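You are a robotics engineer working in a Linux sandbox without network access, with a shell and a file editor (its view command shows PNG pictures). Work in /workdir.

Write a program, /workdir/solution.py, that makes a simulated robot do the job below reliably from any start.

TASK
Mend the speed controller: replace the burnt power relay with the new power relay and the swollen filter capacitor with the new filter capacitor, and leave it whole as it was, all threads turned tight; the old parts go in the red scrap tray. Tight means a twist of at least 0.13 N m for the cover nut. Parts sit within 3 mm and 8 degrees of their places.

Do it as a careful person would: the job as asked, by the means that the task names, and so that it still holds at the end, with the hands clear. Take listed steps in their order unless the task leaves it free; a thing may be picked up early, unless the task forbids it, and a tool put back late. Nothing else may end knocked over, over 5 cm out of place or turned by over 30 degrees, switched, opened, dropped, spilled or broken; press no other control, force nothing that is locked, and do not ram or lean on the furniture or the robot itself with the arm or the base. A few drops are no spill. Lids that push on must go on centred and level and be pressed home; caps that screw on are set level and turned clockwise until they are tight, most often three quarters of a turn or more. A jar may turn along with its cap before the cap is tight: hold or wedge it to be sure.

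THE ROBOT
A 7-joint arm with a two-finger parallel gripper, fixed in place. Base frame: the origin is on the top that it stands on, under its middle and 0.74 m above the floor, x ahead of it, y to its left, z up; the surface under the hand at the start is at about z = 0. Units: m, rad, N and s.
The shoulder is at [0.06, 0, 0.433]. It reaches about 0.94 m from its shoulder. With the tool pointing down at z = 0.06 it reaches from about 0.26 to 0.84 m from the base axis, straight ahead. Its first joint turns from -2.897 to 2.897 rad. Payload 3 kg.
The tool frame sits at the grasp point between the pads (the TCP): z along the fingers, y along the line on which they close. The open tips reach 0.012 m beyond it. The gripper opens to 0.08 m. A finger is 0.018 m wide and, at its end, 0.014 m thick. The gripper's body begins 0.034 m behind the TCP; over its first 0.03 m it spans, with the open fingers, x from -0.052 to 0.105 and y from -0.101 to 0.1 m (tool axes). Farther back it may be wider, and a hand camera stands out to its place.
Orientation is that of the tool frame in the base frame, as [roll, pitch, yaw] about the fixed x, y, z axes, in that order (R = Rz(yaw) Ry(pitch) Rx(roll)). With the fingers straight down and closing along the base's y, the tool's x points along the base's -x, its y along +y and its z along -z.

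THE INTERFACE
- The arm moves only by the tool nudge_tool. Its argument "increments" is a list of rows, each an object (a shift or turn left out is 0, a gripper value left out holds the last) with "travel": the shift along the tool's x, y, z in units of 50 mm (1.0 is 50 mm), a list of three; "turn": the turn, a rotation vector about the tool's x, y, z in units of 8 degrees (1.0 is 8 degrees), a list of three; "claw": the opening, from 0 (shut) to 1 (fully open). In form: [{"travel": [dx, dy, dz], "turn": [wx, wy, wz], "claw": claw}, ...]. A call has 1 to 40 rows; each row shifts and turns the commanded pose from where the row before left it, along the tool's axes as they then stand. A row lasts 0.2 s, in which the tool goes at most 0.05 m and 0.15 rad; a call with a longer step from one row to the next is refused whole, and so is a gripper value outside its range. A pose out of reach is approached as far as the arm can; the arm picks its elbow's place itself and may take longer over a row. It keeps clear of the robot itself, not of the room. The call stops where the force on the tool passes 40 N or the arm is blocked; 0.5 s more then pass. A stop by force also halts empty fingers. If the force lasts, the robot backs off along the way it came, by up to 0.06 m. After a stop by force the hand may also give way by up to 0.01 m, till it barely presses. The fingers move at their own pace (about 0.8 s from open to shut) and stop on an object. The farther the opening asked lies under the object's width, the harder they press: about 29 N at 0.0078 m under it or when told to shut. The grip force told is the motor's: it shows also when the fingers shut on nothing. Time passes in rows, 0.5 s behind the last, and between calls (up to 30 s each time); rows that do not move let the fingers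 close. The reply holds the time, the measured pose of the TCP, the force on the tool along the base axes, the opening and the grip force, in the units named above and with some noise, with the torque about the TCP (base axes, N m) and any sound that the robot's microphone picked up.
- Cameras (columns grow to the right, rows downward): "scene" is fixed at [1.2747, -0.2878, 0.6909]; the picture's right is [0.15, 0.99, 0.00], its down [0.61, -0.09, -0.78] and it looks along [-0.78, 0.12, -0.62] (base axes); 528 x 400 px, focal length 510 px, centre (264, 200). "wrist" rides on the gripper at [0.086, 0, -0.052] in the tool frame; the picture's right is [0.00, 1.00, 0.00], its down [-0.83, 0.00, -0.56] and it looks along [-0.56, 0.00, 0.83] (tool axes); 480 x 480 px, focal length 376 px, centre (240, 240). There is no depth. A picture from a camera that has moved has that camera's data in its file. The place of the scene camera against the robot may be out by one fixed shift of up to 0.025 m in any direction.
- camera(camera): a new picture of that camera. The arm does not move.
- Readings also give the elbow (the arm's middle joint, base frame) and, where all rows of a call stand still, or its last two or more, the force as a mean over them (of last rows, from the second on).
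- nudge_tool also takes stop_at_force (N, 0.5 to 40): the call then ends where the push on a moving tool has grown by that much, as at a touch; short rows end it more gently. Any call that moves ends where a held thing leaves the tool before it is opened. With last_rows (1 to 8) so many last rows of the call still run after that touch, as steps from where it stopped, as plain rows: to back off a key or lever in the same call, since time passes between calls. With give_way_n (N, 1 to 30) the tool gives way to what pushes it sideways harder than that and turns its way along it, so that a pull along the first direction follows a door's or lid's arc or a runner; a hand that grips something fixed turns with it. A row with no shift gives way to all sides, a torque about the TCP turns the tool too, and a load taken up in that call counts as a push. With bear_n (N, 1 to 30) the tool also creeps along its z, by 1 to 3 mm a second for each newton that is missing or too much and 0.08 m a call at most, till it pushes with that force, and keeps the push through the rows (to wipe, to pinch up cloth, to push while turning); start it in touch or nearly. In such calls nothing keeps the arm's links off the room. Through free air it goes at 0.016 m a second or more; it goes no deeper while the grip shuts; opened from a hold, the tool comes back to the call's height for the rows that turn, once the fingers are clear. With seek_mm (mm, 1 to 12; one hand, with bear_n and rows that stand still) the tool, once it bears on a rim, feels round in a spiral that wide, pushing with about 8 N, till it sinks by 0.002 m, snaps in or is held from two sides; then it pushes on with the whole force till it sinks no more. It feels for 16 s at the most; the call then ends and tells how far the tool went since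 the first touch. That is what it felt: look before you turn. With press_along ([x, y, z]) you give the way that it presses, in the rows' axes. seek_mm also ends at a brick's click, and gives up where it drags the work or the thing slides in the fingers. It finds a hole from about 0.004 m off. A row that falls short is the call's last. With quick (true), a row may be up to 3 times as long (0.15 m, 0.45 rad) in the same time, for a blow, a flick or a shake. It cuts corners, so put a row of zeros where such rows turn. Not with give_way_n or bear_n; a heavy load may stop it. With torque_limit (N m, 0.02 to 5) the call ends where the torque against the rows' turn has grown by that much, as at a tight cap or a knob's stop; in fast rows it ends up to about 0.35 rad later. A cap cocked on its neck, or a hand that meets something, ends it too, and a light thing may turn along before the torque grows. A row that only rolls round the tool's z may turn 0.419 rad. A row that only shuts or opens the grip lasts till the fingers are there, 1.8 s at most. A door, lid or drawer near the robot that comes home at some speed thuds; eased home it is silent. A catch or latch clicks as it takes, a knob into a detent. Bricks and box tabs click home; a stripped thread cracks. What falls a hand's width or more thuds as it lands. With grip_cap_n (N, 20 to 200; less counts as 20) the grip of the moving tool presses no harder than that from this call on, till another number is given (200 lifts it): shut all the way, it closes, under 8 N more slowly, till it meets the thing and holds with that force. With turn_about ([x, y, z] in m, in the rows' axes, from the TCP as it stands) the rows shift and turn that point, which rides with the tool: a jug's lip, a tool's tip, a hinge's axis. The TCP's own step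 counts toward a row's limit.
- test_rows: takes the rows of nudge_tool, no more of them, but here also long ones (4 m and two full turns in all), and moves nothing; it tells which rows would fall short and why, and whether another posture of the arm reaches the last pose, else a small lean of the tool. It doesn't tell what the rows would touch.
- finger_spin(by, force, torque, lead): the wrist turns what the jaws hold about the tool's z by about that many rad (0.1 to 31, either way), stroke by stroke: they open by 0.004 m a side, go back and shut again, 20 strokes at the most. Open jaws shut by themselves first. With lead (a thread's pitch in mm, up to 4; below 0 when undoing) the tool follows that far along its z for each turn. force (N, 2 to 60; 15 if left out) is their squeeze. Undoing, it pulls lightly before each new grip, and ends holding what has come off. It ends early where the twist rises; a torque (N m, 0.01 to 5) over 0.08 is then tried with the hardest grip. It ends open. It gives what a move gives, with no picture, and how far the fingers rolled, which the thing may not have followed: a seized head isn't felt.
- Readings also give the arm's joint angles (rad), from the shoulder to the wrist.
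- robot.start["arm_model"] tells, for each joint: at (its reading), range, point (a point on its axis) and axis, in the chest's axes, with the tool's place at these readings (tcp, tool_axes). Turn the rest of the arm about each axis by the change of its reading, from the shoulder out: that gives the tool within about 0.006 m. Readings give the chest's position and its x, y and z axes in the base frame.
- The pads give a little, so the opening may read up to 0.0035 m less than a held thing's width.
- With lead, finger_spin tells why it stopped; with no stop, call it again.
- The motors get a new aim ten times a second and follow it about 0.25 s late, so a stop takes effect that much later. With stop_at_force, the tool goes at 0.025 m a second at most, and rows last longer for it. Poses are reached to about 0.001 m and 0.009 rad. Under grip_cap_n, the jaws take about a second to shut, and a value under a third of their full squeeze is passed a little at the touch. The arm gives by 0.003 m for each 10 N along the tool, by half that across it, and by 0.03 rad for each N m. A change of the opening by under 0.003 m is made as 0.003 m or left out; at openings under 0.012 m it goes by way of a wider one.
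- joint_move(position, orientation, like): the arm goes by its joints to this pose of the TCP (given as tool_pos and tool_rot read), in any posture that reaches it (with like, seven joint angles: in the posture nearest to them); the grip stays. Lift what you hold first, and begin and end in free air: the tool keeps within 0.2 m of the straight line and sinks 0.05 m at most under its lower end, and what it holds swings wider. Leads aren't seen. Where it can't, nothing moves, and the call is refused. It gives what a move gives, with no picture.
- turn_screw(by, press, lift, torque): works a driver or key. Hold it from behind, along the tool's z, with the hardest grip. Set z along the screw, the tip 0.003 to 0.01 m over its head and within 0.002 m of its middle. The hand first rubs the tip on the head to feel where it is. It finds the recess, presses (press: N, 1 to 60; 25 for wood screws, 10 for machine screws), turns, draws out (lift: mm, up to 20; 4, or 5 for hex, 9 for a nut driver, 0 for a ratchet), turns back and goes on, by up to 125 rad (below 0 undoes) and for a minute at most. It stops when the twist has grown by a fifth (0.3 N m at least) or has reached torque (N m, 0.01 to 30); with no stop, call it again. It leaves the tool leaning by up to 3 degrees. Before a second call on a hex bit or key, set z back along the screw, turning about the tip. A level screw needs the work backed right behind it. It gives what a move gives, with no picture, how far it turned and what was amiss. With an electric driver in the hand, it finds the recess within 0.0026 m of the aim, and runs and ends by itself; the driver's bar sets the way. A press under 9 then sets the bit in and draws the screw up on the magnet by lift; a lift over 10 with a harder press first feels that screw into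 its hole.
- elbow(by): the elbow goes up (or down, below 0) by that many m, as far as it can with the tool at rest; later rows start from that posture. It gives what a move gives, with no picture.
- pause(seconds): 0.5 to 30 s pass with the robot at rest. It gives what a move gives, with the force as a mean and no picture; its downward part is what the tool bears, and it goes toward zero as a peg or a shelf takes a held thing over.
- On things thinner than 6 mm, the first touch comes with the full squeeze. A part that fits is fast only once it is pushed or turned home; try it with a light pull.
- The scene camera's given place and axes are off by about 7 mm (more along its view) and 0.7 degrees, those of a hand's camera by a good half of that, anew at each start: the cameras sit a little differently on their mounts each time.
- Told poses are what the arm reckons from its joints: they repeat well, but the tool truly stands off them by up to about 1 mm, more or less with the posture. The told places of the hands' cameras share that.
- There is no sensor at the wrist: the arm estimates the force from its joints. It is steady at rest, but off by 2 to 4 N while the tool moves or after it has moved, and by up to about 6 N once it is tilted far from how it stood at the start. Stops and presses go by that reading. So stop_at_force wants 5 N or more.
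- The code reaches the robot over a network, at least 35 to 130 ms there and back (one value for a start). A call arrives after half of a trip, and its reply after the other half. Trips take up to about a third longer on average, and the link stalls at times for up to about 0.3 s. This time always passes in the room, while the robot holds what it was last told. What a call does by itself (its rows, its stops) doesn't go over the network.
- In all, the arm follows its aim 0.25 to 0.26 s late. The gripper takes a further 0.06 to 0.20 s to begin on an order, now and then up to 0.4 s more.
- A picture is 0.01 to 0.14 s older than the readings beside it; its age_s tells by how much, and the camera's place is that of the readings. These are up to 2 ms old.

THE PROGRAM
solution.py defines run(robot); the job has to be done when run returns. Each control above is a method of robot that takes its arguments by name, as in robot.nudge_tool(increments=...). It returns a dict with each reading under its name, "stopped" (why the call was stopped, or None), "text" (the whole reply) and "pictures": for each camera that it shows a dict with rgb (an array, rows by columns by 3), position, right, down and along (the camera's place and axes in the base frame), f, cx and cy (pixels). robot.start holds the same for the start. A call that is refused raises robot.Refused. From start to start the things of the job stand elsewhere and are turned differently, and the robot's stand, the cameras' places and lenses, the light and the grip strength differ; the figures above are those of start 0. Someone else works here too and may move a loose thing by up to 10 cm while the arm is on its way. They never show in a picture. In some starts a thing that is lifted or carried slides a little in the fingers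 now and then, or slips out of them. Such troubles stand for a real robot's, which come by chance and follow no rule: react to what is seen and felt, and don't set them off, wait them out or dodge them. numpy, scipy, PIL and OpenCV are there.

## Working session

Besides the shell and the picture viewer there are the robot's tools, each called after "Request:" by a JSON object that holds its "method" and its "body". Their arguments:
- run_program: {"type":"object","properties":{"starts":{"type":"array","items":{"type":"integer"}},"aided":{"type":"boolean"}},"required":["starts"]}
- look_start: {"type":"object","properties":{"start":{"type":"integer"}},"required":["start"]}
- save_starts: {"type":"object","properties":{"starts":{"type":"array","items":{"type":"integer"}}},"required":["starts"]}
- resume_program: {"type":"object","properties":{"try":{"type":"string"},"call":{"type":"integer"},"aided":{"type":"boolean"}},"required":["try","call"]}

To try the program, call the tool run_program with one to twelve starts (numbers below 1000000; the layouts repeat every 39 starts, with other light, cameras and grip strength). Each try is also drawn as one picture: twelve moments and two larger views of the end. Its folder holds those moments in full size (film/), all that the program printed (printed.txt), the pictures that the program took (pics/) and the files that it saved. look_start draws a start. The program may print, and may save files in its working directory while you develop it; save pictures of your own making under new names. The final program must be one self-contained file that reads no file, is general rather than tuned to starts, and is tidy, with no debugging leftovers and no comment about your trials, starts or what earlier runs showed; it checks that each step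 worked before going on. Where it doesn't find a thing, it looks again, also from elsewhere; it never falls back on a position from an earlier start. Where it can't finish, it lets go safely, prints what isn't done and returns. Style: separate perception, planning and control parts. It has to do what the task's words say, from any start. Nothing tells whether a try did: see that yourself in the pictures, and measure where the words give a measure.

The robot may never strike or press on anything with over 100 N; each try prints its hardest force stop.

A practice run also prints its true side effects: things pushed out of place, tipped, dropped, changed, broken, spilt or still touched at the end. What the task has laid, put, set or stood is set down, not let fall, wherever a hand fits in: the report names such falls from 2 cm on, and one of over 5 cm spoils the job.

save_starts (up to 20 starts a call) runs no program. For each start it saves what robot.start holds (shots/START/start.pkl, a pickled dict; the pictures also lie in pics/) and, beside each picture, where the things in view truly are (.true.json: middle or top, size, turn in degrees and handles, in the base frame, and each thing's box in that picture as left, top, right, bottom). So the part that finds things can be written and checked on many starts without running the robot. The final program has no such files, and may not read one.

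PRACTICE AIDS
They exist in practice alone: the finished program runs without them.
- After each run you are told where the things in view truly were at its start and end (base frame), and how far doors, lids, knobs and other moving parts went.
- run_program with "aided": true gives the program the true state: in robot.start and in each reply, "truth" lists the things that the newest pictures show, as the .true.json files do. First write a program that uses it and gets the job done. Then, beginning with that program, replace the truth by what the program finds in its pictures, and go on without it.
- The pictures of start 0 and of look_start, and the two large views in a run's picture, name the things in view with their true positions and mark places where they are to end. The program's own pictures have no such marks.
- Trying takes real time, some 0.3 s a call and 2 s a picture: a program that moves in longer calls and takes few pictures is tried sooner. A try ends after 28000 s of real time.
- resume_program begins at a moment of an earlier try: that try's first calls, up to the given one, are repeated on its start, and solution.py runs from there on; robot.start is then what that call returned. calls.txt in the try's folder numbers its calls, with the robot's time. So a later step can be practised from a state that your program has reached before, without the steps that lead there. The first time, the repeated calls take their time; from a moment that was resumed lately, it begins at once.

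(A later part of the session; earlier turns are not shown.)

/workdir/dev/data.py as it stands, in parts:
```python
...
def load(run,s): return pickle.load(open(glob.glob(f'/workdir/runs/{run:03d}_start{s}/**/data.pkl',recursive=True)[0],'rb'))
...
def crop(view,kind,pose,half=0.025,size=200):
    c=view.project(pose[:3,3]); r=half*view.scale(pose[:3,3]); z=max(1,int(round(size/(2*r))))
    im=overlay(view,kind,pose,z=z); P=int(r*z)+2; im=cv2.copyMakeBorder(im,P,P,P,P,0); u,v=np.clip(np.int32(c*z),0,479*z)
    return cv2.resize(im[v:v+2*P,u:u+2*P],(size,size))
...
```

```bash
cd /workdir && sed -n 1400,1757p solution.py
```

```text
class Grasp:
    """A way to hold a thing, and its own direction that is to point up when it is let go.

    The jaws may stand askew to its faces; they then need a span that is more than its width.
    """

    def __init__(self, in_hand, width, up, cost=0.0, askew=0.0, span=None):
        self.in_hand, self.width, self.up, self.cost = in_hand, width, up, cost
        self.askew, self.span = askew, span or width
        self.opening = None

    def tool(self, pose):
        """The tool pose for a pose of the thing."""
        return pose @ inverse(self.in_hand)


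def grasps_on(kind, pose, tilts, quarter_turn=False, awkward=False):
    """Grasps on a thing at that pose: to carry it as it lies, or to turn its top a quarter turn upward.

    Awkward ones, for tight spots, may be askew, higher up and to one side.
    """
    up = pose[:3, :3] @ kind.up(pose)
    square_only = kind is COVER or (kind.is_round and abs(pose[2, 2]) > 0.7)
    askews = (0, 14, -14, 28, -28) if awkward and not square_only else (0,)
    raises, sides = ((0, 0.004, 0.008), (0, 0.005, -0.005)) if awkward else ((0,), (0,))
    if awkward and kind is RELAY:
        sides += (0.01, -0.01)
    grasps, lean_cost = [], 0 if quarter_turn else 1 / 3 if kind is COVER else 1 / 12
    for (closing, width), tilt in itertools.product(closing_ways(kind, pose, awkward), tilts):
        down = unit(closing * (up @ closing) - up)
        axes = np.c_[np.cross(closing, down), closing, down] @ turn(tilt * DEG * Y)
        ups = [up]
        if quarter_turn:
            ups.append(unit(down * (axes[:, 2] @ down) - axes[:, 2]))
            if (ups[1] - up) @ pose[:3, 2] < 0.5:
                continue
        point = pose[:3, 3].copy()
        for way in ups:
            half = kind.extent(pose, way)
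            lowest = tip_drop(axes, way) + (half + 0.002 if kind is COVER else 0.0022 - half)
            point += max(lowest, 0.0 if quarter_turn else half - 0.011) * way
        for askew, extra, side in itertools.product(askews, raises, sides):
            if extra == 0 or (point - pose[:3, 3]) @ up + extra - tip_drop(axes, up) < kind.extent(pose, up) - 0.009:
                cost = lean_cost * abs(tilt) + abs(askew) / 12 + extra / 0.004 + abs(side) / 0.003
                tool = hand_on(point + extra * up + side * np.cross(closing, up), turn(askew * DEG * Z) @ axes)
                span = 2 * kind.extent(pose, tool[:3, 1]) if askew else width
                grasps.append(Grasp(inverse(tool) @ pose, width, ups[-1] @ pose[:3, :3], cost, askew * DEG, span))
    return grasps


class Strokes:
    """How the hand turns a nut: to and fro about the upright between two headings, at one tilt."""

    def __init__(self, tilt, low, high):
        self.tilt, self.low, self.high = tilt, low, high
        self.span = high - low

    def pose(self, nut_place, heading):
        axes = hand_axes(heading, self.tilt)
        return hand_on(nut_place + (tip_drop(axes) - 0.0042) * Z, axes)

    def arc(self, pose, nut_place, angle):
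        """The poses by which the hand turns from a pose about the nut's axis; above 0 undoes."""
        count = 1 + int(abs(angle) / (0.12 if self.tilt else 0.3))
        return [level(nut_place, part) @ frame(-nut_place) @ pose for part in np.linspace(0, angle, count + 1)[1:]]


class TaskPlanner(Planner):
    """Chooses how to take a thing and where to put it.

    A goal is a pose of the thing together with a cost.
    """

    MOVE_COST = 5.0  # of moving one more thing

    def __init__(self, kinematics, world):
        super().__init__(kinematics, world)
        self.failed_grips = []

    def misgiving(self, tool):
        """A cost for gripping in a pose much like one that has failed; after two failures it is ruled out."""
        gaps = [gap(tool, other) for other in self.failed_grips]
        return (0, 4, np.inf)[min(2, sum(distance < 0.012 and angle < 0.25 for distance, angle in gaps))]

    def shuts_freely(self, thing, grasp):
        """Whether nothing else stands between the open fingers and the thing."""
        way = (grasp.width / 2 + 0.001, grasp.opening / 2)
        points = skin(slab(0.012, (-0.009, 0.009), way), slab(-0.012, (-0.009, 0.009), way), 0.003)
        points = carry(grasp.tool(thing.pose), np.vstack([points, points * [1, -1, 1]]))
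        return nearest(points, self.world.obstacles([thing])) > 0

    def rank(self, thing, grasps):
        """The grasps that the hand can make, cheapest first; each is given its opening and its whole cost."""
        ranked = []
        for span in {round(grasp.span, 3) for grasp in grasps}:
            group = [grasp for grasp in grasps if round(grasp.span, 3) == span]
            tools = [grasp.tool(thing.pose) for grasp in group]
            costs = np.array([self.rate(tools, span + play, [thing], 0.003, HOVER)[0] + 0.6 * index
                              for index, play in enumerate(GRIP_PLAYS)])
            for grasp, tool, options in zip(group, tools, costs.T):
                grasp.opening = span + GRIP_PLAYS[np.argmin(options)]
                grasp.cost += options.min() + self.misgiving(tool)
            ranked += [grasp for grasp in group if np.isfinite(grasp.cost) and self.shuts_freely(thing, grasp)]
        return sorted(ranked, key=lambda grasp: grasp.cost)

    def goal_costs(self, thing, grasp, goals):
        """The whole cost of each goal for a grasp, endless where the grasp cannot bring the thing.

        Finger tips that stand out a little below the thing may touch down before it. A plan keeps
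        some clearance in reserve, as the thing may come to lie a little differently in the fingers.
        """
        if not goals:
            return np.array([np.inf])
        poses, extras = zip(*goals)
        opening = grasp.span + RELEASE_PLAY
        tools = np.array([grasp.tool(pose) for pose in poses])
        floors = np.array([pose[2, 3] - thing.kind.extent(pose) for pose in poses])
        short = np.clip(floors + 0.0015 - carry_each(tools, finger_points(opening))[..., 2].min(axis=1), 0, 0.007)
        tools[:, 2, 3] += short
        clearance = 0.0025 if thing.in_hand is None else 0.001
        return self.rate(tools, opening, [thing], clearance, HOVER)[0] + extras + short / 0.002

    def least_cost(self, thing, grasp, goals):
        return self.goal_costs(thing, grasp, goals).min()

    def goal_from(self, posture, load, grasp, goals, height):
        """The best goal for the load, counting how far the way to that height over it has to climb."""
        costs = self.goal_costs(load, grasp, goals)
        height_now = self.kinematics.forward(posture[None])[0][0, 2, 3]
        best, chosen = np.inf, None
        for index in np.argsort(costs)[:20]:
            if costs[index] >= best:
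                break
            above = shifted(grasp.tool(goals[index][0]), height * Z)
            top = max((pose[2, 3] for pose, _ in self.route(posture, above, grasp.span) or ()), default=np.inf)
            cost = costs[index] + 20 * max(0.0, top - max(above[2, 3], 0.1, height_now))
            if cost < best:
                best, chosen = cost, goals[index][0]
        if chosen is None:
            raise Setback(f"the hand gets to no place for the {load.name}")
        return chosen

    def choose(self, thing, grasps, goals_for):
        """The grasp with which the thing is best taken and brought to a goal, or None."""
        best, chosen = np.inf, None
        for tried, grasp in enumerate(self.rank(thing, grasps)):
            goals = goals_for(grasp)
            at_least = grasp.cost + min((cost for _, cost in goals), default=0)
            if chosen and (at_least > best - 0.5 or tried * len(goals) > 2000):
                break
            cost = grasp.cost + self.least_cost(thing, grasp, goals)
            if cost < best:
                best, chosen = cost, grasp
        return chosen

    def lies_clear(self, thing):
        """Whether a thing lies apart from all others."""
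        return nearest(carry(thing.pose, hull(thing.kind)), self.world.obstacles([thing])) > 0.008

    def footing(self, outlines):
        """For sets of points round a footprint, the height of the floor; NaN unless it is flat and bare."""
        floor = self.world.ground_height(outlines)
        bare = (self.world.chart.read(self.world.bare_table, outlines) > 0.5).mean(axis=1) > 0.9
        return np.where((floor > 0).all(axis=1) | ((floor == 0).all(axis=1) & bare), floor[:, 0], np.nan)

    def crowding(self, thing, footprints, wanted):
        """A cost for how near other things stand to each footprint.

        The wanted distances are those to low things, to tall things and to the parts still to be fetched.
        """
        world = self.world
        blocks = world.obstacles([thing])
        awaited = [block for part in (world.new_relay, world.new_capacitor)
                   if part in world.loose() and part is not thing and part.pose is not None for block in part.blocks()]
        cost = 0
        for group, distance in zip((blocks, [block for block in blocks if block.top > 0.045], awaited), wanted):
            room = nearest(footprints + 0.015 * Z, group, distance)
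            cost += np.where(room > 0.012, 3 * (1 - room / distance) ** 2, np.inf)
        return cost

    def remoteness(self, places):
        """How far the places lie outside of the ring in which the arm works with ease."""
        reach = np.hypot(places[:, 0] - self.kinematics.points[1, 0], places[:, 1])
        return np.maximum(0, np.abs(reach - 0.54) - 0.14)

    def bench_places(self, thing, step):
        """Places on a grid over the bench, with a cost for the way there, its hazards and an awkward reach."""
        places = bench_chart(self.world.bench, step).points.reshape(-1, 3)
        places = places[self.remoteness(places) < 0.18]
        hazards = [self.hazard(thing, way) for way in np.linspace(thing.place, places, 10)]
        way = np.linalg.norm(places - thing.place, axis=1) * (3 + 10 * np.mean(hazards, axis=0))
        return places, way + 3 * hazards[-1] + 15 * self.remoteness(places)

    def accessible(self, thing, spots):
        """Those of the spots to which an upright hand gets down."""
        poses = [tips_on(place + 0.003 * Z, hand_axes(heading * DEG))
                 for place, _ in spots for heading in range(0, 360, 30)]
        costs = self.rate(poses, 0.038, [thing], 0.004, HOVER)[0].reshape(len(spots), -1) if spots else []
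        return [spot for spot, options in zip(spots, costs) if np.isfinite(options.min())]

    def spots(self, thing, count=8):
        """Free places for a small thing, well apart from each other, each with a cost.

        Room is left for the cover while it is still to come off.
        """
        places, cost = self.bench_places(thing, 0.01)
        footprints, outlines = (places[:, None] + np.c_[circle(radius, 12), np.zeros(12)] for radius in (0.018, 0.025))
        floor = self.footing(outlines)
        cost += np.where(np.isnan(floor), np.inf, floor == 0) + self.crowding(thing, footprints, (0.05, 0.1, 0.1))
        if self.cover_must_move():
            berth, way = self.room_for_cover()
            cost += 6 * (nearest(footprints + 0.015 * Z, berth) < 0.025)
            cost += 3 * (nearest(footprints + 0.015 * Z, way) < 0)
        spots = []
        while len(spots) < 6 * count and np.isfinite(cost.min()):
            best = np.argmin(cost)
            spots.append((places[best] + floor[best] * Z, cost[best]))
            cost[np.linalg.norm(places - places[best], axis=1) < 0.04] = np.inf
        return self.accessible(thing, spots)[:count]

    def tray_spots(self, thing):
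        """Free places on the floor of the tray, each with a cost."""
        tray = self.world.tray
        others = self.world.obstacles(but=[thing, tray])
        spots = []
        for x, y in itertools.product((-0.03, 0.03, 0), (0, -0.014, 0.014)):
            place = carry(tray.pose, (x, y, TRAY_WALL - TRAY.half[2]))
            room = nearest((place + 0.01 * Z)[None], others, 0.04)
            if room > 0.023:
                spots.append((place, 50 * (0.04 - room) + 30 * abs(y) + (x == 0)))
        return spots

    def cover_goals(self, cover):
        """Free places where the cover stands flat on the jig or on the table."""
        places, way = self.bench_places(cover, 0.01)
        x, y = np.meshgrid(np.linspace(-1, 1, 19), np.linspace(-1, 1, 13))
        grid = np.c_[x.ravel(), y.ravel(), np.zeros(x.size)]
        goals = []
        for yaw in yaw_of(self.world.bench) + np.array([0, 90, 20, 70, -20, -70]) * DEG:
            outline, footprint = (carry(level((0, 0, 0), yaw), grid * (COVER.half + margin)) for margin in (0.007, 0))
            floor = self.footing(places[:, None] + outline)
            flat = np.nonzero(~np.isnan(floor))[0]
            cost = way[flat] + self.crowding(cover, places[flat, None] + footprint, (0.03, 0.04, 0.12))
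            ranks = np.unique(np.int32(np.arange(24) ** 2 / 24 ** 2 * np.isfinite(cost).sum()))
            for best in np.argsort(cost)[ranks] if np.isfinite(cost).any() else ():
                middle = places[flat[best]] + (floor[flat[best]] + COVER_HALF_HEIGHT) * Z
                goals += [(level(middle, yaw + flip), cost[best]) for flip in (0, np.pi)]
        return goals

    def cover_must_move(self):
        """Whether the cover has yet to be set aside."""
        cover = self.world.cover
        closed_for_good = cover.fitted and self.world.new_capacitor.fitted
        return cover.pose is not None and not closed_for_good and not self.lies_clear(cover)

    def cover_berth(self):
        """The cost of setting the cover aside now, and the goal that it would come to, if there is one."""
        cover = self.world.cover
        goals = self.cover_goals(cover)
        grasp = self.choose(cover, grasps_on(COVER, cover.pose, SMALL_TILTS), lambda grasp: goals)
        if grasp is None:
            return np.inf, None
        costs = self.goal_costs(cover, grasp, goals)
        return costs.min(), goals[np.argmin(costs)][0]

    def cover_plan(self):
        """The cover's goal, and the small thing that is to be moved out of its way first; either may be None."""
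        world = self.world
        (best, goal), blocker = self.cover_berth(), None
        for thing in world.small_things():
            if best > 2 * self.MOVE_COST:
                with thing.taken_away():
                    cost, berth = self.cover_berth()
                if cost + self.MOVE_COST < best:
                    best, goal, blocker = cost + self.MOVE_COST, berth, thing
        return goal, blocker

    def room_for_cover(self):
        """Blocks for the room that the cover is to take when it is set aside, and for the ground on its way."""
        goal, start = self.cover_plan()[0], self.world.cover.place
        if goal is None:
            return [], []
        way = goal[:3, 3] - start
        lane = level(start * [1, 1, 0], np.arctan2(way[1], way[0]))
        return [Block(goal, -COVER.half, COVER.half)], [Block(lane, (0, -0.07, 0), (np.linalg.norm(way), 0.07, 0.05))]

    @staticmethod
    def goals_on(spots, kind, grasp, headings=12):
        """Goals on the spots, with the grasp's direction up, or not quite if the hand would lean far."""
        back = -grasp.in_hand[2, :3]
        lean = np.arccos(np.clip(back @ grasp.up, -1, 1))
        goals = []
        for short in (0, 7 * DEG, 13 * DEG) if lean > 30 * DEG else (0,):
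            up = turn(short * unit(np.cross(grasp.up, back) + 1e-12)) @ grasp.up
            tipped = frame(rotation=least_turn(up, Z) if up[2] > -0.9 else least_turn(-up, Z) @ turn(np.pi * X))
            for (place, cost), yaw in itertools.product(spots, np.arange(headings) * 2 * np.pi / headings):
                goals.append((level(place + kind.extent(tipped) * Z, yaw) @ tipped, cost + short / (9 * DEG)))
        return goals

    def serving(self, thing, grasps, goals_for):
        """Those grasps with which the thing could be brought to a goal, best first."""
        costs = [grasp.cost + self.least_cost(thing, grasp, goals_for(grasp)) for grasp in grasps]
        return [grasps[index] for index in np.argsort(costs) if np.isfinite(costs[index])]

    def staging_goals(self, thing, grasps):
        """Goals at which the thing, the way up it is, would lie well for one of these grasps."""
        if thing.kind is COVER:
            goals = self.cover_goals(thing)
        else:
            flat = thing.kind.resting(frame(rotation=thing.pose[:3, :3]), 0.0)
            goals = [(level(place, yaw) @ flat, cost) for place, cost in self.spots(thing, 10)
                     for yaw in np.arange(0, 360, 24) * DEG]
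        if not goals or not grasps:
            return []
        following = np.min([self.rate([grasp.tool(pose) for pose, _ in goals], grasp.width + 0.03, [thing], 0.003)[0]
                            for grasp in grasps[:4]], axis=0)
        return [(pose, cost + min(more, 20)) for (pose, cost), more in zip(goals, following)]

    def strokes(self, nut, place):
        """The strokes, as upright and as long as may be, that turn a nut at that place."""
        step = 0.1
        bearing = np.arctan2(place[1], place[0] - self.kinematics.points[1, 0])
        headings = bearing + np.arange(-22, 23) * step
        best, chosen = -np.inf, None
        for tilt in np.array([0, -8, -14, -20, -26]) * DEG:
            poses = [Strokes(tilt, 0, 0).pose(place, heading) for heading in headings]
            cost, postures = self.rate(poses, 0.034, [nut, self.world.cover], 0.001, HOVER)
            good = np.isfinite(cost) & (postures[:, 3] > self.kinematics.STRETCHED_ELBOW + 0.05)
            good[1:] &= np.abs(np.diff(postures[:, 6])) < 1
            for first, last in itertools.combinations(range(len(headings)), 2):
                if 10 <= last - first <= 36 and good[first:last + 1].all():
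                    lopsided = abs(headings[first] + headings[last] - 2 * bearing)
                    worth = (last - first) * step + 6 * tilt - 0.001 * lopsided
                    if worth > best:
                        best, chosen = worth, Strokes(tilt, headings[first], headings[last])
        if chosen is None:
            raise Setback(f"the hand cannot turn the {nut.name}")
        return chosen

    def side_view(self, hover, point, opening):
        """A second pose from which to see a point: the first turned about it, or else raised."""
        turned = [level(point, angle) @ frame(-point) @ hover for angle in (1.5, -1.5, 0.9, -0.9)]
        poses = turned + [shifted(hover, 0.05 * Z)]
        cost, postures = self.rate(poses + [hover], opening, least=0.01)
        cost = cost[:-1] + [0, 0, 1, 1, 4] + 9 * (np.abs(postures[:-1] - postures[-1]).max(axis=1) > 2)
        return poses[np.argmin(cost)] if np.isfinite(cost.min()) else hover


# ------------------------------------------------------------------------------------------------
# Control
# ------------------------------------------------------------------------------------------------

class Arm:
    """Sends the moves, and keeps the latest readings and the commanded pose (the aim)."""

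    FULL_OPENING = 0.08
```

```bash
cd /workdir && python3 - <<'E'
from PIL import Image, ImageDraw
items=[(1059,c) for c in (393,396,398,444,455,458,461,463)]+[(1049,c) for c in (449,456,461,467,471,499,743,747)]
W=Image.new('RGB',(400*4,400*4))
for i,(s,c) in enumerate(items):
    im=Image.open(f'runs/061_start{s}/pics/{c:03d}_wrist.png').convert('RGB').resize((400,400))
    ImageDraw.Draw(im).text((5,5),f'{s} {c}',fill='yellow')
    W.paste(im,(400*(i%4),400*(i//4)))
W.save('tmp/ev_061.png')
E
```

```text
(no output)
```

View /workdir/tmp/ev_061.png

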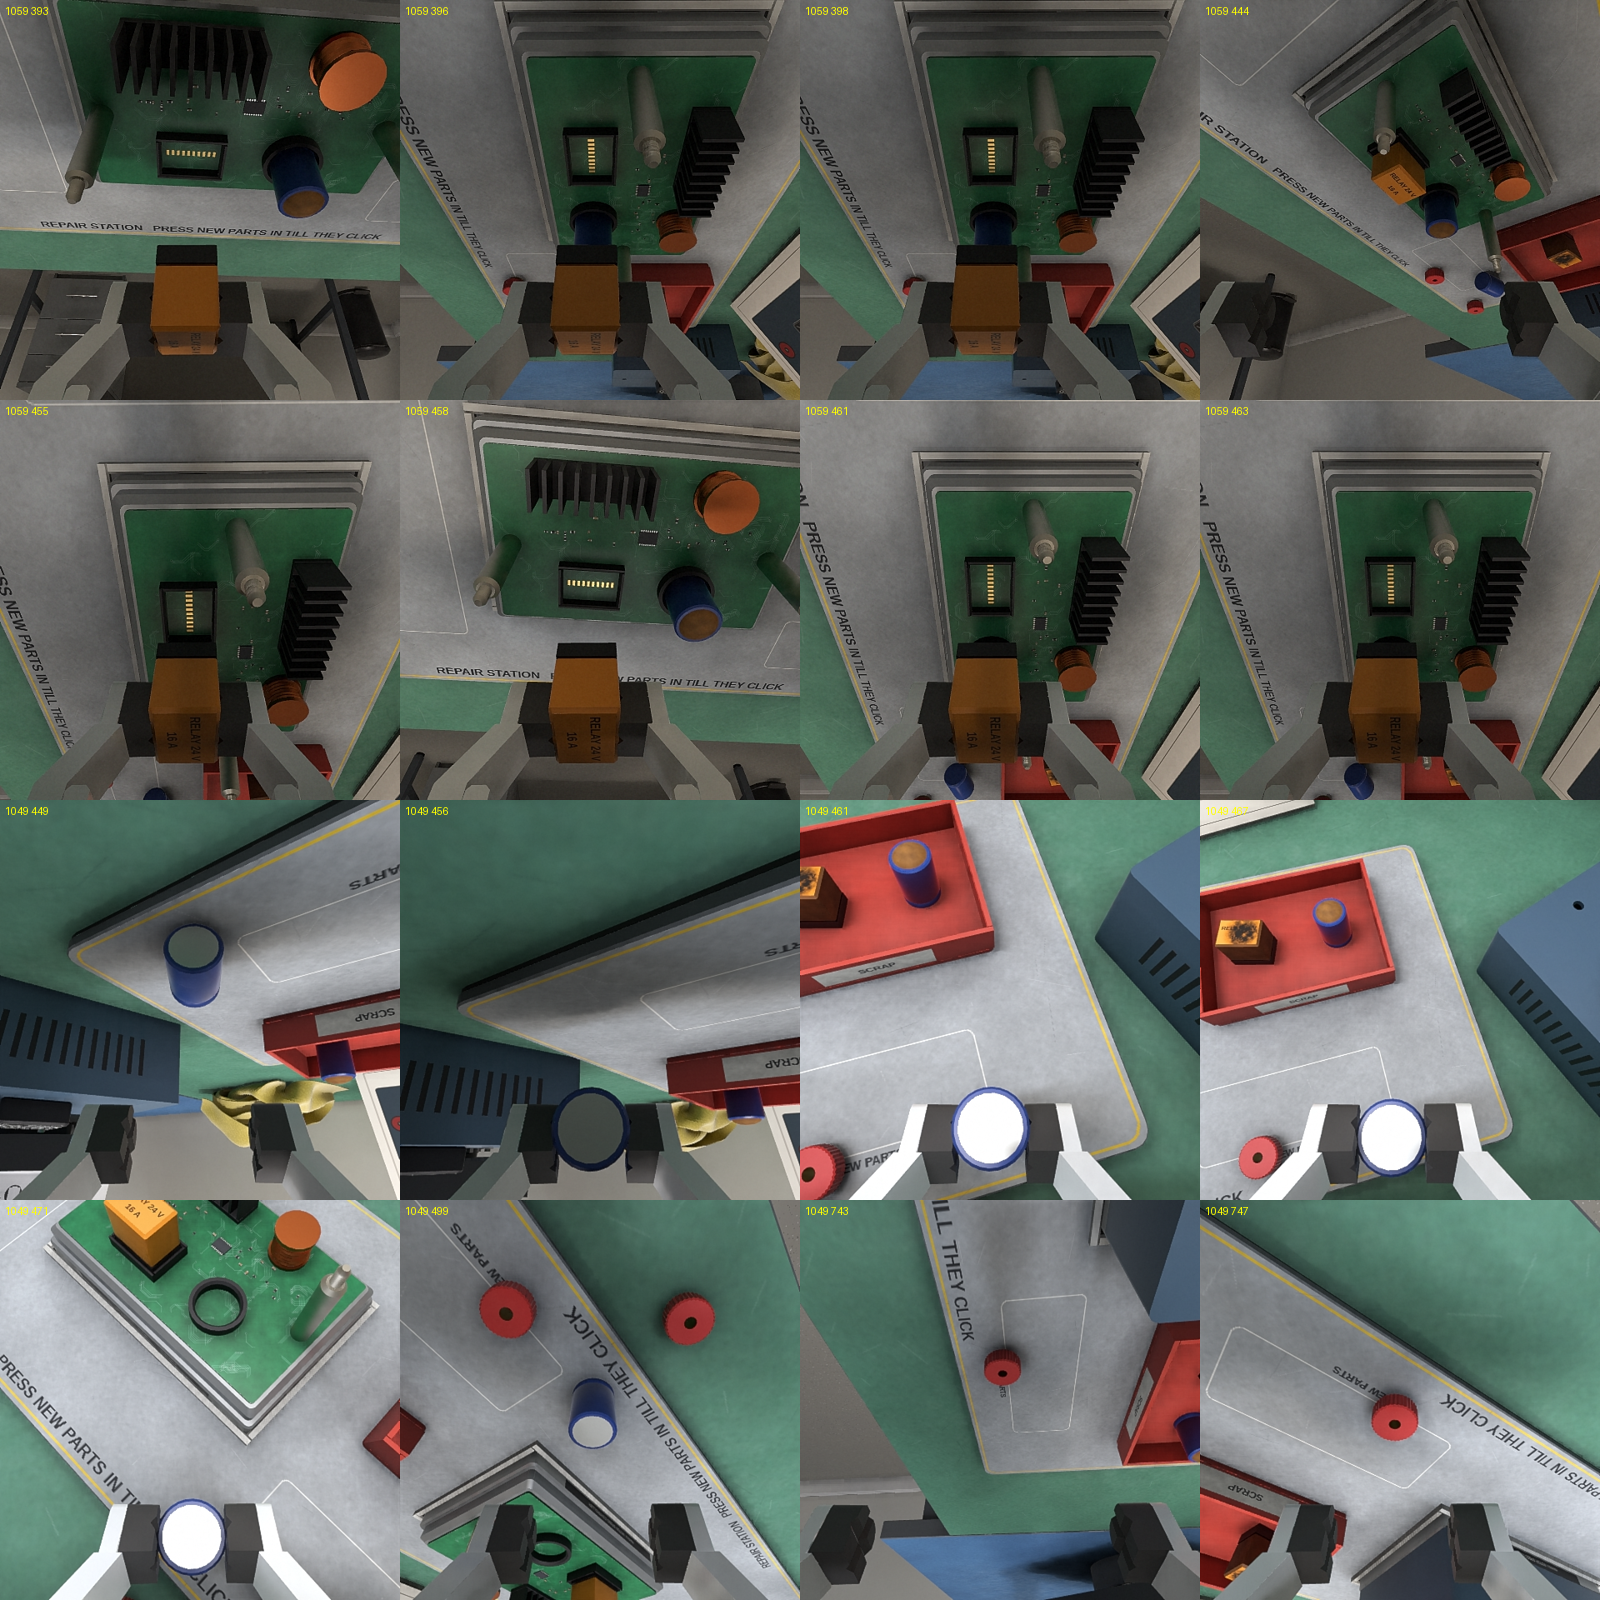

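Request:
{"method": "run_program", "body": {"starts": [1060,1061,1062,1063,1064,1065,1066,1067,1068,1069,1070,1071]}}

```text
start 1060: the program ran to its end; ended at 1529 s after 1010 calls; force stops 0; side effects: none; picture: runs/062_start1060/film.png
truly, at the start (base frame, m): vented cover middle [0.407, 0.597, 0.055], turned -135.0 degrees; cover nut middle [0.452, 0.643, 0.083], turned -135.0 degrees; cover nut middle [0.361, 0.552, 0.083], turned -135.0 degrees; new power relay middle [0.318, 0.691, 0.018], turned 1.0 degrees; new filter capacitor middle [0.206, 0.538, 0.019], turned -54.0 degrees; red scrap tray top [0.267, 0.457, 0.012], turned -138.0 degrees; scrap tray middle [0.267, 0.457, 0.019], turned 42.0 degrees
truly, at the end (base frame, m): vented cover middle [0.406, 0.598, 0.055], turned -135.0 degrees; cover nut middle [0.452, 0.643, 0.083], turned -80.0 degrees; cover nut middle [0.361, 0.553, 0.083], turned -85.0 degrees; burnt power relay middle [0.289, 0.479, 0.026], turned -150.0 degrees; swollen filter capacitor middle [0.243, 0.438, 0.029], turned 0.0 degrees; red scrap tray top [0.266, 0.458, 0.012], turned -138.0 degrees; scrap tray middle [0.266, 0.458, 0.019], turned 42.0 degrees; speed controller base middle [0.406, 0.598, 0.045], turned -135.0 degrees; repair jig middle [0.399, 0.605, 0.006], turned -135.0 degrees; yellow bench cloth middle [0.341, 0.146, 0.024], its own corners [[0.407, 0.121, 0.002], [0.348, 0.055, 0.021], [0.248, 0.136, 0.014], [0.466, 0.179, 0.001]], 17% lying open; speed controller leaflet middle [0.618, 0.429, 0.133], turned -137.0 degrees
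fit the new capacitor: the new capacitor is not where it was
fit the new capacitor: the new capacitor slipped out of the fingers
The controller is mended.

start 1061: the program ran to its end; ended at 1633 s after 966 calls; force stops 0; side effects: none; picture: runs/062_start1061/film.png
truly, at the start (base frame, m): vented cover middle [0.407, 0.668, 0.055], turned -135.0 degrees; cover nut middle [0.452, 0.713, 0.083], turned -135.0 degrees; cover nut middle [0.361, 0.623, 0.083], turned -135.0 degrees; new power relay middle [0.269, 0.643, 0.018], turned 145.0 degrees; new filter capacitor middle [0.145, 0.581, 0.019], turned -95.0 degrees; red scrap tray top [0.274, 0.513, 0.012], turned -142.0 degrees; scrap tray middle [0.274, 0.513, 0.019], turned 38.0 degrees
truly, at the end (base frame, m): vented cover middle [0.404, 0.667, 0.055], turned -135.0 degrees; cover nut middle [0.45, 0.712, 0.083], turned -128.0 degrees; cover nut middle [0.359, 0.622, 0.083], turned -75.0 degrees; burnt power relay middle [0.25, 0.494, 0.026], turned 60.0 degrees; swollen filter capacitor middle [0.297, 0.532, 0.029], turned 180.0 degrees; red scrap tray top [0.273, 0.513, 0.012], turned -142.0 degrees; scrap tray middle [0.273, 0.513, 0.019], turned 38.0 degrees; speed controller base middle [0.405, 0.667, 0.045], turned -135.0 degrees; repair jig middle [0.398, 0.675, 0.006], turned -135.0 degrees; speed controller leaflet middle [0.581, 0.474, 0.133], turned -137.0 degrees; yellow bench cloth middle [0.341, 0.217, 0.024], its own corners [[0.407, 0.191, 0.002], [0.348, 0.126, 0.021], [0.248, 0.207, 0.014], [0.466, 0.25, 0.001]], 17% lying open
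fit the new relay: the new relay is not where it was
The controller is mended.

start 1062: the program ran to its end; ended at 1500 s after 900 calls; force stops 0; side effects: none; picture: runs/062_start1062/film.png
truly, at the start (base frame, m): vented cover middle [0.407, 0.668, 0.055], turned -135.0 degrees; cover nut middle [0.452, 0.713, 0.083], turned -135.0 degrees; cover nut middle [0.361, 0.623, 0.083], turned -135.0 degrees; new power relay middle [0.195, 0.635, 0.018], turned 157.0 degrees; new filter capacitor middle [0.14, 0.604, 0.015], turned 139.0 degrees; red scrap tray top [0.248, 0.514, 0.012], turned -42.0 degrees; yellow bench cloth middle [0.341, 0.217, 0.024], its own corners [[0.407, 0.191, 0.002], [0.348, 0.126, 0.021], [0.248, 0.207, 0.014], [0.466, 0.249, 0.001]], 17% lying open; speed controller leaflet middle [0.583, 0.497, 0.133], turned -140.0 degrees; scrap tray middle [0.248, 0.514, 0.019], turned 138.0 degrees
truly, at the end (base frame, m): vented cover middle [0.406, 0.668, 0.055], turned -135.0 degrees; cover nut middle [0.451, 0.713, 0.083], turned -170.0 degrees; burnt power relay middle [0.269, 0.495, 0.026], turned -30.0 degrees; swollen filter capacitor middle [0.225, 0.535, 0.029], turned -90.0 degrees; red scrap tray top [0.248, 0.514, 0.012], turned -42.0 degrees; scrap tray middle [0.248, 0.514, 0.019], turned 138.0 degrees; speed controller base middle [0.406, 0.668, 0.045], turned -135.0 degrees; repair jig middle [0.399, 0.675, 0.006], turned -135.0 degrees; speed controller leaflet middle [0.583, 0.497, 0.133], turned -140.0 degrees; yellow bench cloth middle [0.341, 0.217, 0.024], its own corners [[0.407, 0.191, 0.002], [0.348, 0.126, 0.021], [0.248, 0.207, 0.014], [0.466, 0.249, 0.001]], 17% lying open
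The controller is mended.

start 1063: the program ran to its end; ended at 1362 s after 864 calls; force stops 0; side effects: none; picture: runs/062_start1063/film.png
truly, at the start (base frame, m): vented cover middle [0.336, 0.597, 0.055], turned -135.0 degrees; cover nut middle [0.381, 0.643, 0.083], turned -135.0 degrees; cover nut middle [0.291, 0.552, 0.083], turned -135.0 degrees; new power relay middle [0.421, 0.689, 0.018], turned 153.0 degrees; new filter capacitor middle [0.178, 0.499, 0.019], turned -41.0 degrees; red scrap tray top [0.226, 0.438, 0.012], turned 45.0 degrees; scrap tray middle [0.226, 0.438, 0.019], turned -135.0 degrees; speed controller base middle [0.336, 0.597, 0.045], turned -135.0 degrees; repair jig middle [0.329, 0.605, 0.006], turned -135.0 degrees; speed controller leaflet middle [0.503, 0.41, 0.133], turned -137.0 degrees; yellow bench cloth middle [0.27, 0.146, 0.024], its own corners [[0.336, 0.121, 0.002], [0.277, 0.055, 0.021], [0.177, 0.136, 0.014], [0.395, 0.179, 0.001]], 17% lying open
truly, at the end (base frame, m): vented cover middle [0.336, 0.595, 0.055], turned -135.0 degrees; cover nut middle [0.381, 0.641, 0.083], turned 11.0 degrees; cover nut middle [0.29, 0.551, 0.083], turned 45.0 degrees; burnt power relay middle [0.247, 0.46, 0.026], turned 60.0 degrees; swollen filter capacitor middle [0.206, 0.416, 0.029], turned 30.0 degrees; red scrap tray top [0.226, 0.437, 0.012], turned 45.0 degrees; scrap tray middle [0.226, 0.437, 0.019], turned -135.0 degrees; speed controller base middle [0.336, 0.596, 0.045], turned -135.0 degrees; repair jig middle [0.329, 0.603, 0.006], turned -135.0 degrees; speed controller leaflet middle [0.503, 0.41, 0.133], turned -137.0 degrees; yellow bench cloth middle [0.27, 0.146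, 0.024], its own corners [[0.336, 0.121, 0.002], [0.277, 0.055, 0.021], [0.177, 0.136, 0.014], [0.395, 0.179, 0.001]], 17% lying open
The controller is mended.

start 1064: the program ran to its end; ended at 1337 s after 837 calls; force stops 0; side effects: none; picture: runs/062_start1064/film.png
truly, at the start (base frame, m): vented cover middle [0.407, 0.527, 0.055], turned -135.0 degrees; cover nut middle [0.452, 0.572, 0.083], turned -135.0 degrees; cover nut middle [0.361, 0.482, 0.083], turned -135.0 degrees; new power relay middle [0.267, 0.598, 0.014], turned -80.0 degrees; new filter capacitor middle [0.208, 0.436, 0.023], turned -135.0 degrees; red scrap tray top [0.267, 0.348, 0.012], turned -115.0 degrees; scrap tray middle [0.267, 0.348, 0.019], turned 65.0 degrees
truly, at the end (base frame, m): vented cover middle [0.407, 0.526, 0.055], turned -135.0 degrees; cover nut middle [0.452, 0.571, 0.083], turned -17.0 degrees; cover nut middle [0.362, 0.481, 0.083], turned 75.0 degrees; burnt power relay middle [0.256, 0.321, 0.026], turned 60.0 degrees; swollen filter capacitor middle [0.282, 0.375, 0.029], turned 27.0 degrees; red scrap tray top [0.268, 0.347, 0.012], turned -115.0 degrees; scrap tray middle [0.268, 0.347, 0.019], turned 65.0 degrees; speed controller base middle [0.407, 0.526, 0.045], turned -135.0 degrees; repair jig middle [0.4, 0.533, 0.006], turned -135.0 degrees; speed controller leaflet middle [0.619, 0.33, 0.133], turned -128.0 degrees; yellow bench cloth middle [0.341, 0.076, 0.024], its own corners [[0.407, 0.05, 0.002], [0.348, -0.016, 0.021], [0.248, 0.065, 0.014], [0.466, 0.108, 0.001]], 17% lying open
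take off the first nut: the first nut slipped out of the fingers
take off the cover: the cover slipped out of the fingers
The controller is mended.

start 1065: the program ran to its end; ended at 1639 s after 965 calls; force stops 0; side effects: none; picture: runs/062_start1065/film.png
truly, at the start (base frame, m): vented cover middle [0.704, -0.371, 0.055], turned 135.0 degrees; cover nut middle [0.749, -0.416, 0.083], turned 135.0 degrees; cover nut middle [0.658, -0.326, 0.083], turned 135.0 degrees; new power relay middle [0.644, -0.245, 0.018], turned -161.0 degrees; new filter capacitor middle [0.576, -0.186, 0.019], turned -143.0 degrees; red scrap tray top [0.545, -0.261, 0.012], turned -45.0 degrees; scrap tray middle [0.545, -0.261, 0.019], turned 135.0 degrees
truly, at the end (base frame, m): vented cover middle [0.7, -0.371, 0.055], turned 135.0 degrees; cover nut middle [0.746, -0.416, 0.083], turned 165.0 degrees; cover nut middle [0.656, -0.325, 0.083], turned 129.0 degrees; burnt power relay middle [0.563, -0.282, 0.026], turned 120.0 degrees; swollen filter capacitor middle [0.52, -0.241, 0.029], turned -60.0 degrees; red scrap tray top [0.543, -0.261, 0.012], turned -45.0 degrees; scrap tray middle [0.543, -0.261, 0.019], turned 135.0 degrees; speed controller base middle [0.701, -0.371, 0.045], turned 135.0 degrees; repair jig middle [0.709, -0.364, 0.006], turned 135.0 degrees; speed controller leaflet middle [0.52, -0.57, 0.133], turned 123.0 degrees; yellow bench cloth middle [0.252, -0.306, 0.024], its own corners [[0.227, -0.371, 0.002], [0.161, -0.313, 0.021], [0.242, -0.212, 0.014], [0.285, -0.43, 0.001]], 17% lying open
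tighten the first nut: the first nut slipped out of the fingers
The controller is mended.

start 1066: the program ran to its end; ended at 1559 s after 947 calls; force stops 0; side effects: none; picture: runs/062_start1066/film.png
truly, at the start (base frame, m): vented cover middle [0.81, 0.135, 0.055], turned 180.0 degrees; cover nut middle [0.874, 0.135, 0.083], turned -180.0 degrees; cover nut middle [0.746, 0.135, 0.083], turned -180.0 degrees; new power relay middle [0.654, 0.188, 0.018], turned 175.0 degrees; new filter capacitor middle [0.605, 0.211, 0.023], turned 180.0 degrees; red scrap tray top [0.62, 0.1, 0.012], turned 0.0 degrees; scrap tray middle [0.62, 0.1, 0.019], turned 180.0 degrees; yellow bench cloth middle [0.445, -0.138, 0.024], its own corners [[0.473, -0.202, 0.002], [0.385, -0.207, 0.021], [0.371, -0.079, 0.014], [0.556, -0.203, 0.001]], 17% lying open; speed controller leaflet middle [0.799, -0.147, 0.133], turned 174.0 degrees; speed controller base middle [0.81, 0.135, 0.045], turned 180.0 degrees; repair jig middle [0.81, 0.145, 0.006], turned 180.0 degrees
truly, at the end (base frame, m): vented cover middle [0.809, 0.134, 0.055], turned 180.0 degrees; cover nut middle [0.873, 0.134, 0.083], turned -138.0 degrees; burnt power relay middle [0.649, 0.099, 0.026], turned 0.0 degrees; swollen filter capacitor middle [0.589, 0.098, 0.029], turned -32.0 degrees; red scrap tray top [0.619, 0.1, 0.012], turned 0.0 degrees; scrap tray middle [0.619, 0.1, 0.019], turned 180.0 degrees; speed controller base middle [0.809, 0.134, 0.045], turned 180.0 degrees; repair jig middle [0.809, 0.144, 0.006], turned 180.0 degrees; speed controller leaflet middle [0.799, -0.147, 0.133], turned 174.0 degrees; yellow bench cloth middle [0.445, -0.138,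 0.024], its own corners [[0.473, -0.202, 0.002], [0.385, -0.207, 0.021], [0.371, -0.079, 0.014], [0.556, -0.203, 0.001]], 17% lying open
fit the new relay: the new relay is not where it was
The controller is mended.

start 1067: the program ran to its end; ended at 1569 s after 1022 calls; force stops 0; side effects: none; picture: runs/062_start1067/film.png
truly, at the start (base frame, m): vented cover middle [0.336, 0.527, 0.055], turned -135.0 degrees; cover nut middle [0.381, 0.572, 0.083], turned -135.0 degrees; cover nut middle [0.291, 0.481, 0.083], turned -135.0 degrees; new power relay middle [0.453, 0.57, 0.018], turned 67.0 degrees; new filter capacitor middle [0.143, 0.457, 0.019], turned -40.0 degrees; red scrap tray top [0.226, 0.368, 0.012], turned 45.0 degrees; yellow bench cloth middle [0.27, 0.075, 0.024], its own corners [[0.336, 0.05, 0.002], [0.277, -0.016, 0.021], [0.177, 0.065, 0.014], [0.395, 0.108, 0.001]], 17% lying open; speed controller leaflet middle [0.522, 0.318, 0.133], turned -131.0 degrees; scrap tray middle [0.226, 0.368, 0.019], turned -135.0 degrees
truly, at the end (base frame, m): vented cover middle [0.337, 0.529, 0.055], turned -135.0 degrees; cover nut middle [0.382, 0.573, 0.083], turned -56.0 degrees; cover nut middle [0.291, 0.483, 0.083], turned -105.0 degrees; burnt power relay middle [0.208, 0.346, 0.026], turned 60.0 degrees; swollen filter capacitor middle [0.25, 0.388, 0.029], turned 180.0 degrees; red scrap tray top [0.227, 0.368, 0.012], turned 45.0 degrees; scrap tray middle [0.227, 0.368, 0.019], turned -135.0 degrees; speed controller base middle [0.336, 0.528, 0.045], turned -135.0 degrees; repair jig middle [0.329, 0.534, 0.006], turned -135.0 degrees; speed controller leaflet middle [0.522, 0.318, 0.133],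 turned -131.0 degrees; yellow bench cloth middle [0.27, 0.075, 0.024], its own corners [[0.336, 0.05, 0.002], [0.277, -0.016, 0.021], [0.177, 0.065, 0.014], [0.395, 0.108, 0.001]], 17% lying open
fit the new relay: the new relay slipped out of the fingers
The controller is mended.

start 1068: the program ran to its end; ended at 1353 s after 891 calls; force stops 0; side effects: none; picture: runs/062_start1068/film.png
truly, at the start (base frame, m): vented cover middle [0.66, 0.035, 0.055], turned 180.0 degrees; cover nut middle [0.724, 0.035, 0.083], turned -180.0 degrees; cover nut middle [0.596, 0.035, 0.083], turned -180.0 degrees; new power relay middle [0.792, 0.069, 0.018], turned 81.0 degrees; new filter capacitor middle [0.477, 0.137, 0.019], turned -99.0 degrees; red scrap tray top [0.47, 0.0, 0.012], turned 0.0 degrees; speed controller leaflet middle [0.659, -0.24, 0.133], turned 180.0 degrees; yellow bench cloth middle [0.295, -0.238, 0.024], its own corners [[0.323, -0.302, 0.002], [0.235, -0.307, 0.021], [0.221, -0.179, 0.014], [0.406, -0.303, 0.001]], 17% lying open; scrap tray middle [0.47, 0.0, 0.019], turned 180.0 degrees; speed controller base middle [0.66, 0.035, 0.045], turned 180.0 degrees
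truly, at the end (base frame, m): vented cover middle [0.66, 0.035, 0.055], turned 180.0 degrees; cover nut middle [0.725, 0.034, 0.083], turned 165.0 degrees; cover nut middle [0.597, 0.035, 0.083], turned 82.0 degrees; burnt power relay middle [0.442, -0.001, 0.026], turned -180.0 degrees; swollen filter capacitor middle [0.503, -0.001, 0.029], turned -60.0 degrees; red scrap tray top [0.471, 0.0, 0.012], turned 0.0 degrees; scrap tray middle [0.471, 0.0, 0.019], turned 180.0 degrees; speed controller base middle [0.661, 0.035, 0.045], turned 180.0 degrees; repair jig middle [0.661, 0.045, 0.006], turned 180.0 degrees; speed controller leaflet middle [0.659, -0.24, 0.133], turned 180.0 degrees; yellow bench cloth middle [0.295, -0.238, 0.024], its own corners [[0.323, -0.302, 0.002], [0.235, -0.307, 0.021], [0.221, -0.179, 0.014], [0.406, -0.303, 0.001]], 17% lying open
The controller is mended.

start 1069: the program ran to its end; ended at 1257 s after 828 calls; force stops 0; side effects: none; picture: runs/062_start1069/film.png
truly, at the start (base frame, m): vented cover middle [0.371, 0.562, 0.055], turned -135.0 degrees; cover nut middle [0.417, 0.607, 0.083], turned -135.0 degrees; cover nut middle [0.326, 0.517, 0.083], turned -135.0 degrees; new power relay middle [0.243, 0.497, 0.018], turned -177.0 degrees; new filter capacitor middle [0.159, 0.497, 0.019], turned -47.0 degrees; red scrap tray top [0.262, 0.403, 0.012], turned 45.0 degrees; scrap tray middle [0.262, 0.403, 0.019], turned -135.0 degrees; speed controller leaflet middle [0.52, 0.378, 0.133], turned -137.0 degrees; speed controller base middle [0.371, 0.562, 0.045], turned -135.0 degrees; repair jig middle [0.364, 0.569, 0.006], turned -135.0 degrees; yellow bench cloth middle [0.306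, 0.111, 0.024], its own corners [[0.372, 0.085, 0.002], [0.313, 0.02, 0.021], [0.212, 0.101, 0.014], [0.431, 0.143, 0.001]], 17% lying open
truly, at the end (base frame, m): vented cover middle [0.37, 0.561, 0.055], turned -135.0 degrees; cover nut middle [0.416, 0.607, 0.083], turned 140.0 degrees; cover nut middle [0.325, 0.517, 0.083], turned 115.0 degrees; burnt power relay middle [0.283, 0.425, 0.026], turned 60.0 degrees; swollen filter capacitor middle [0.241, 0.383, 0.029], turned 180.0 degrees; red scrap tray top [0.261, 0.403, 0.012], turned 45.0 degrees; scrap tray middle [0.261, 0.403, 0.019], turned -135.0 degrees; speed controller base middle [0.37, 0.562, 0.045], turned -135.0 degrees; repair jig middle [0.364, 0.569, 0.006], turned -135.0 degrees; speed controller leaflet middle [0.52, 0.378, 0.133], turned -137.0 degrees; yellow bench cloth middle [0.306, 0.111, 0.024], its own corners [[0.372, 0.085, 0.002], [0.313, 0.02, 0.021], [0.212, 0.101, 0.014], [0.431, 0.143, 0.001]], 17% lying open
The controller is mended.

start 1070: the program ran to its end; ended at 1445 s after 931 calls; force stops 0; side effects: none; picture: runs/062_start1070/film.png
truly, at the start (base frame, m): vented cover middle [0.371, 0.491, 0.055], turned -135.0 degrees; cover nut middle [0.416, 0.537, 0.083], turned -135.0 degrees; cover nut middle [0.326, 0.446, 0.083], turned -135.0 degrees; new power relay middle [0.244, 0.521, 0.018], turned 16.0 degrees; new filter capacitor middle [0.138, 0.428, 0.019], turned -57.0 degrees; red scrap tray top [0.23, 0.353, 0.012], turned 117.0 degrees; speed controller leaflet middle [0.548, 0.274, 0.133], turned -141.0 degrees; yellow bench cloth middle [0.306, 0.04, 0.024], its own corners [[0.371, 0.015, 0.002], [0.313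, -0.051, 0.021], [0.212, 0.03, 0.014], [0.43, 0.073, 0.001]], 17% lying open; scrap tray middle [0.23, 0.353, 0.019], turned -63.0 degrees; speed controller base middle [0.371, 0.491, 0.045], turned -135.0 degrees; repair jig middle [0.364, 0.499, 0.006], turned -135.0 degrees
truly, at the end (base frame, m): vented cover middle [0.37, 0.492, 0.055], turned -135.0 degrees; burnt power relay middle [0.242, 0.326, 0.026], turned 90.0 degrees; swollen filter capacitor middle [0.215, 0.38, 0.029], turned -120.0 degrees; red scrap tray top [0.229, 0.353, 0.012], turned 117.0 degrees; scrap tray middle [0.229, 0.353, 0.019], turned -63.0 degrees; speed controller base middle [0.371, 0.491, 0.045], turned -135.0 degrees; repair jig middle [0.364, 0.499, 0.006], turned -135.0 degrees; speed controller leaflet middle [0.548, 0.274, 0.133], turned -141.0 degrees; yellow bench cloth middle [0.306, 0.04, 0.024], its own corners [[0.371, 0.015, 0.002], [0.313, -0.051, 0.021], [0.212, 0.03, 0.014], [0.43, 0.073, 0.001]], 17% lying open
fit the new capacitor: the new capacitor is not where it was
put the cover back: the cover slipped out of the fingers
The controller is mended.

start 1071: the program ran to its end; ended at 1535 s after 911 calls; force stops 0; side effects: none; picture: runs/062_start1071/film.png
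truly, at the start (base frame, m): vented cover middle [0.704, -0.371, 0.055], turned 135.0 degrees; cover nut middle [0.749, -0.416, 0.083], turned 135.0 degrees; cover nut middle [0.658, -0.326, 0.083], turned 135.0 degrees; new power relay middle [0.79, -0.248, 0.01], turned 59.0 degrees; new filter capacitor middle [0.618, -0.131, 0.019], turned -144.0 degrees; red scrap tray top [0.541, -0.234, 0.012], turned 130.0 degrees; scrap tray middle [0.541, -0.234, 0.019], turned -50.0 degrees; yellow bench cloth middle [0.252, -0.306, 0.024], its own corners [[0.227, -0.371, 0.002], [0.161, -0.313, 0.021], [0.242, -0.212, 0.014], [0.285, -0.43, 0.001]], 17% lying open
truly, at the end (base frame, m): vented cover middle [0.704, -0.371, 0.055], turned 135.0 degrees; cover nut middle [0.749, -0.416, 0.083], turned 114.0 degrees; burnt power relay middle [0.561, -0.257, 0.026], turned 120.0 degrees; swollen filter capacitor middle [0.523, -0.211, 0.029], turned -90.0 degrees; red scrap tray top [0.541, -0.234, 0.012], turned 130.0 degrees; scrap tray middle [0.541, -0.234, 0.019], turned -50.0 degrees; speed controller base middle [0.704, -0.371, 0.045], turned 135.0 degrees; repair jig middle [0.711, -0.364, 0.006], turned 135.0 degrees; yellow bench cloth middle [0.252, -0.306, 0.024], its own corners [[0.227, -0.371, 0.002], [0.161, -0.313, 0.021], [0.242, -0.212, 0.014], [0.285, -0.43, 0.001]], 17% lying open; speed controller leaflet middle [0.535, -0.57, 0.133], turned 135.0 degrees
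The controller is mended.
```

```bash
cd /workdir && python3 dev/boardsheet.py 062 $(seq 1060 1071) >/dev/null; cat > dev/lastsheet.py <<'E'
import sys, glob, os, json
import numpy as np
from PIL import Image, ImageDraw
prefix=sys.argv[1]; starts=[int(s) for s in sys.argv[2:]]
W=Image.new('RGB',(4*400,((len(starts)+3)//4)*400))
for k,s in enumerate(starts):
    base=None
    for f in glob.glob(f'shots/{s%39}/pics/*.true.json'):
        for t in json.load(open(f))['things']:
            if t['name'] in ('speed controller base','vented cover'): base=t
    c=np.array([*base['centre'][:2],0.07])
    files=sorted(glob.glob(f'runs/{prefix}_start{s}/pics/*_wrist.png'),key=lambda p:int(os.path.basename(p).split('_')[0]))
    best=None
    for f in files[-12:]:
        cam=json.load(open(f[:-4]+'.json')); d=c-cam['position']; z=d@cam['along']
        p=np.array([cam['cx']+cam['f']*(d@cam['right'])/z,cam['cy']+cam['f']*(d@cam['down'])/z])
        off=np.linalg.norm(p-[240,200])
        if z>0.1 and (best is None or off<best[0]): best=(off,f,p,z)
    _,f,p,z=best; half=376*0.16/z
    im=Image.open(f).convert('RGB').crop((p[0]-half,p[1]-half,p[0]+half,p[1]+half)).resize((400,400),Image.LANCZOS)
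    ImageDraw.Draw(im).text((4,4),f'{s} {os.path.basename(f)} of {os.path.basename(files[-1])}',fill='yellow')
    W.paste(im,(k%4*400,k//4*400))
W.save(f'tmp/last_{prefix}.png')
E
python3 dev/lastsheet.py 062 $(seq 1060 1071)
```

```text
(no output)
```

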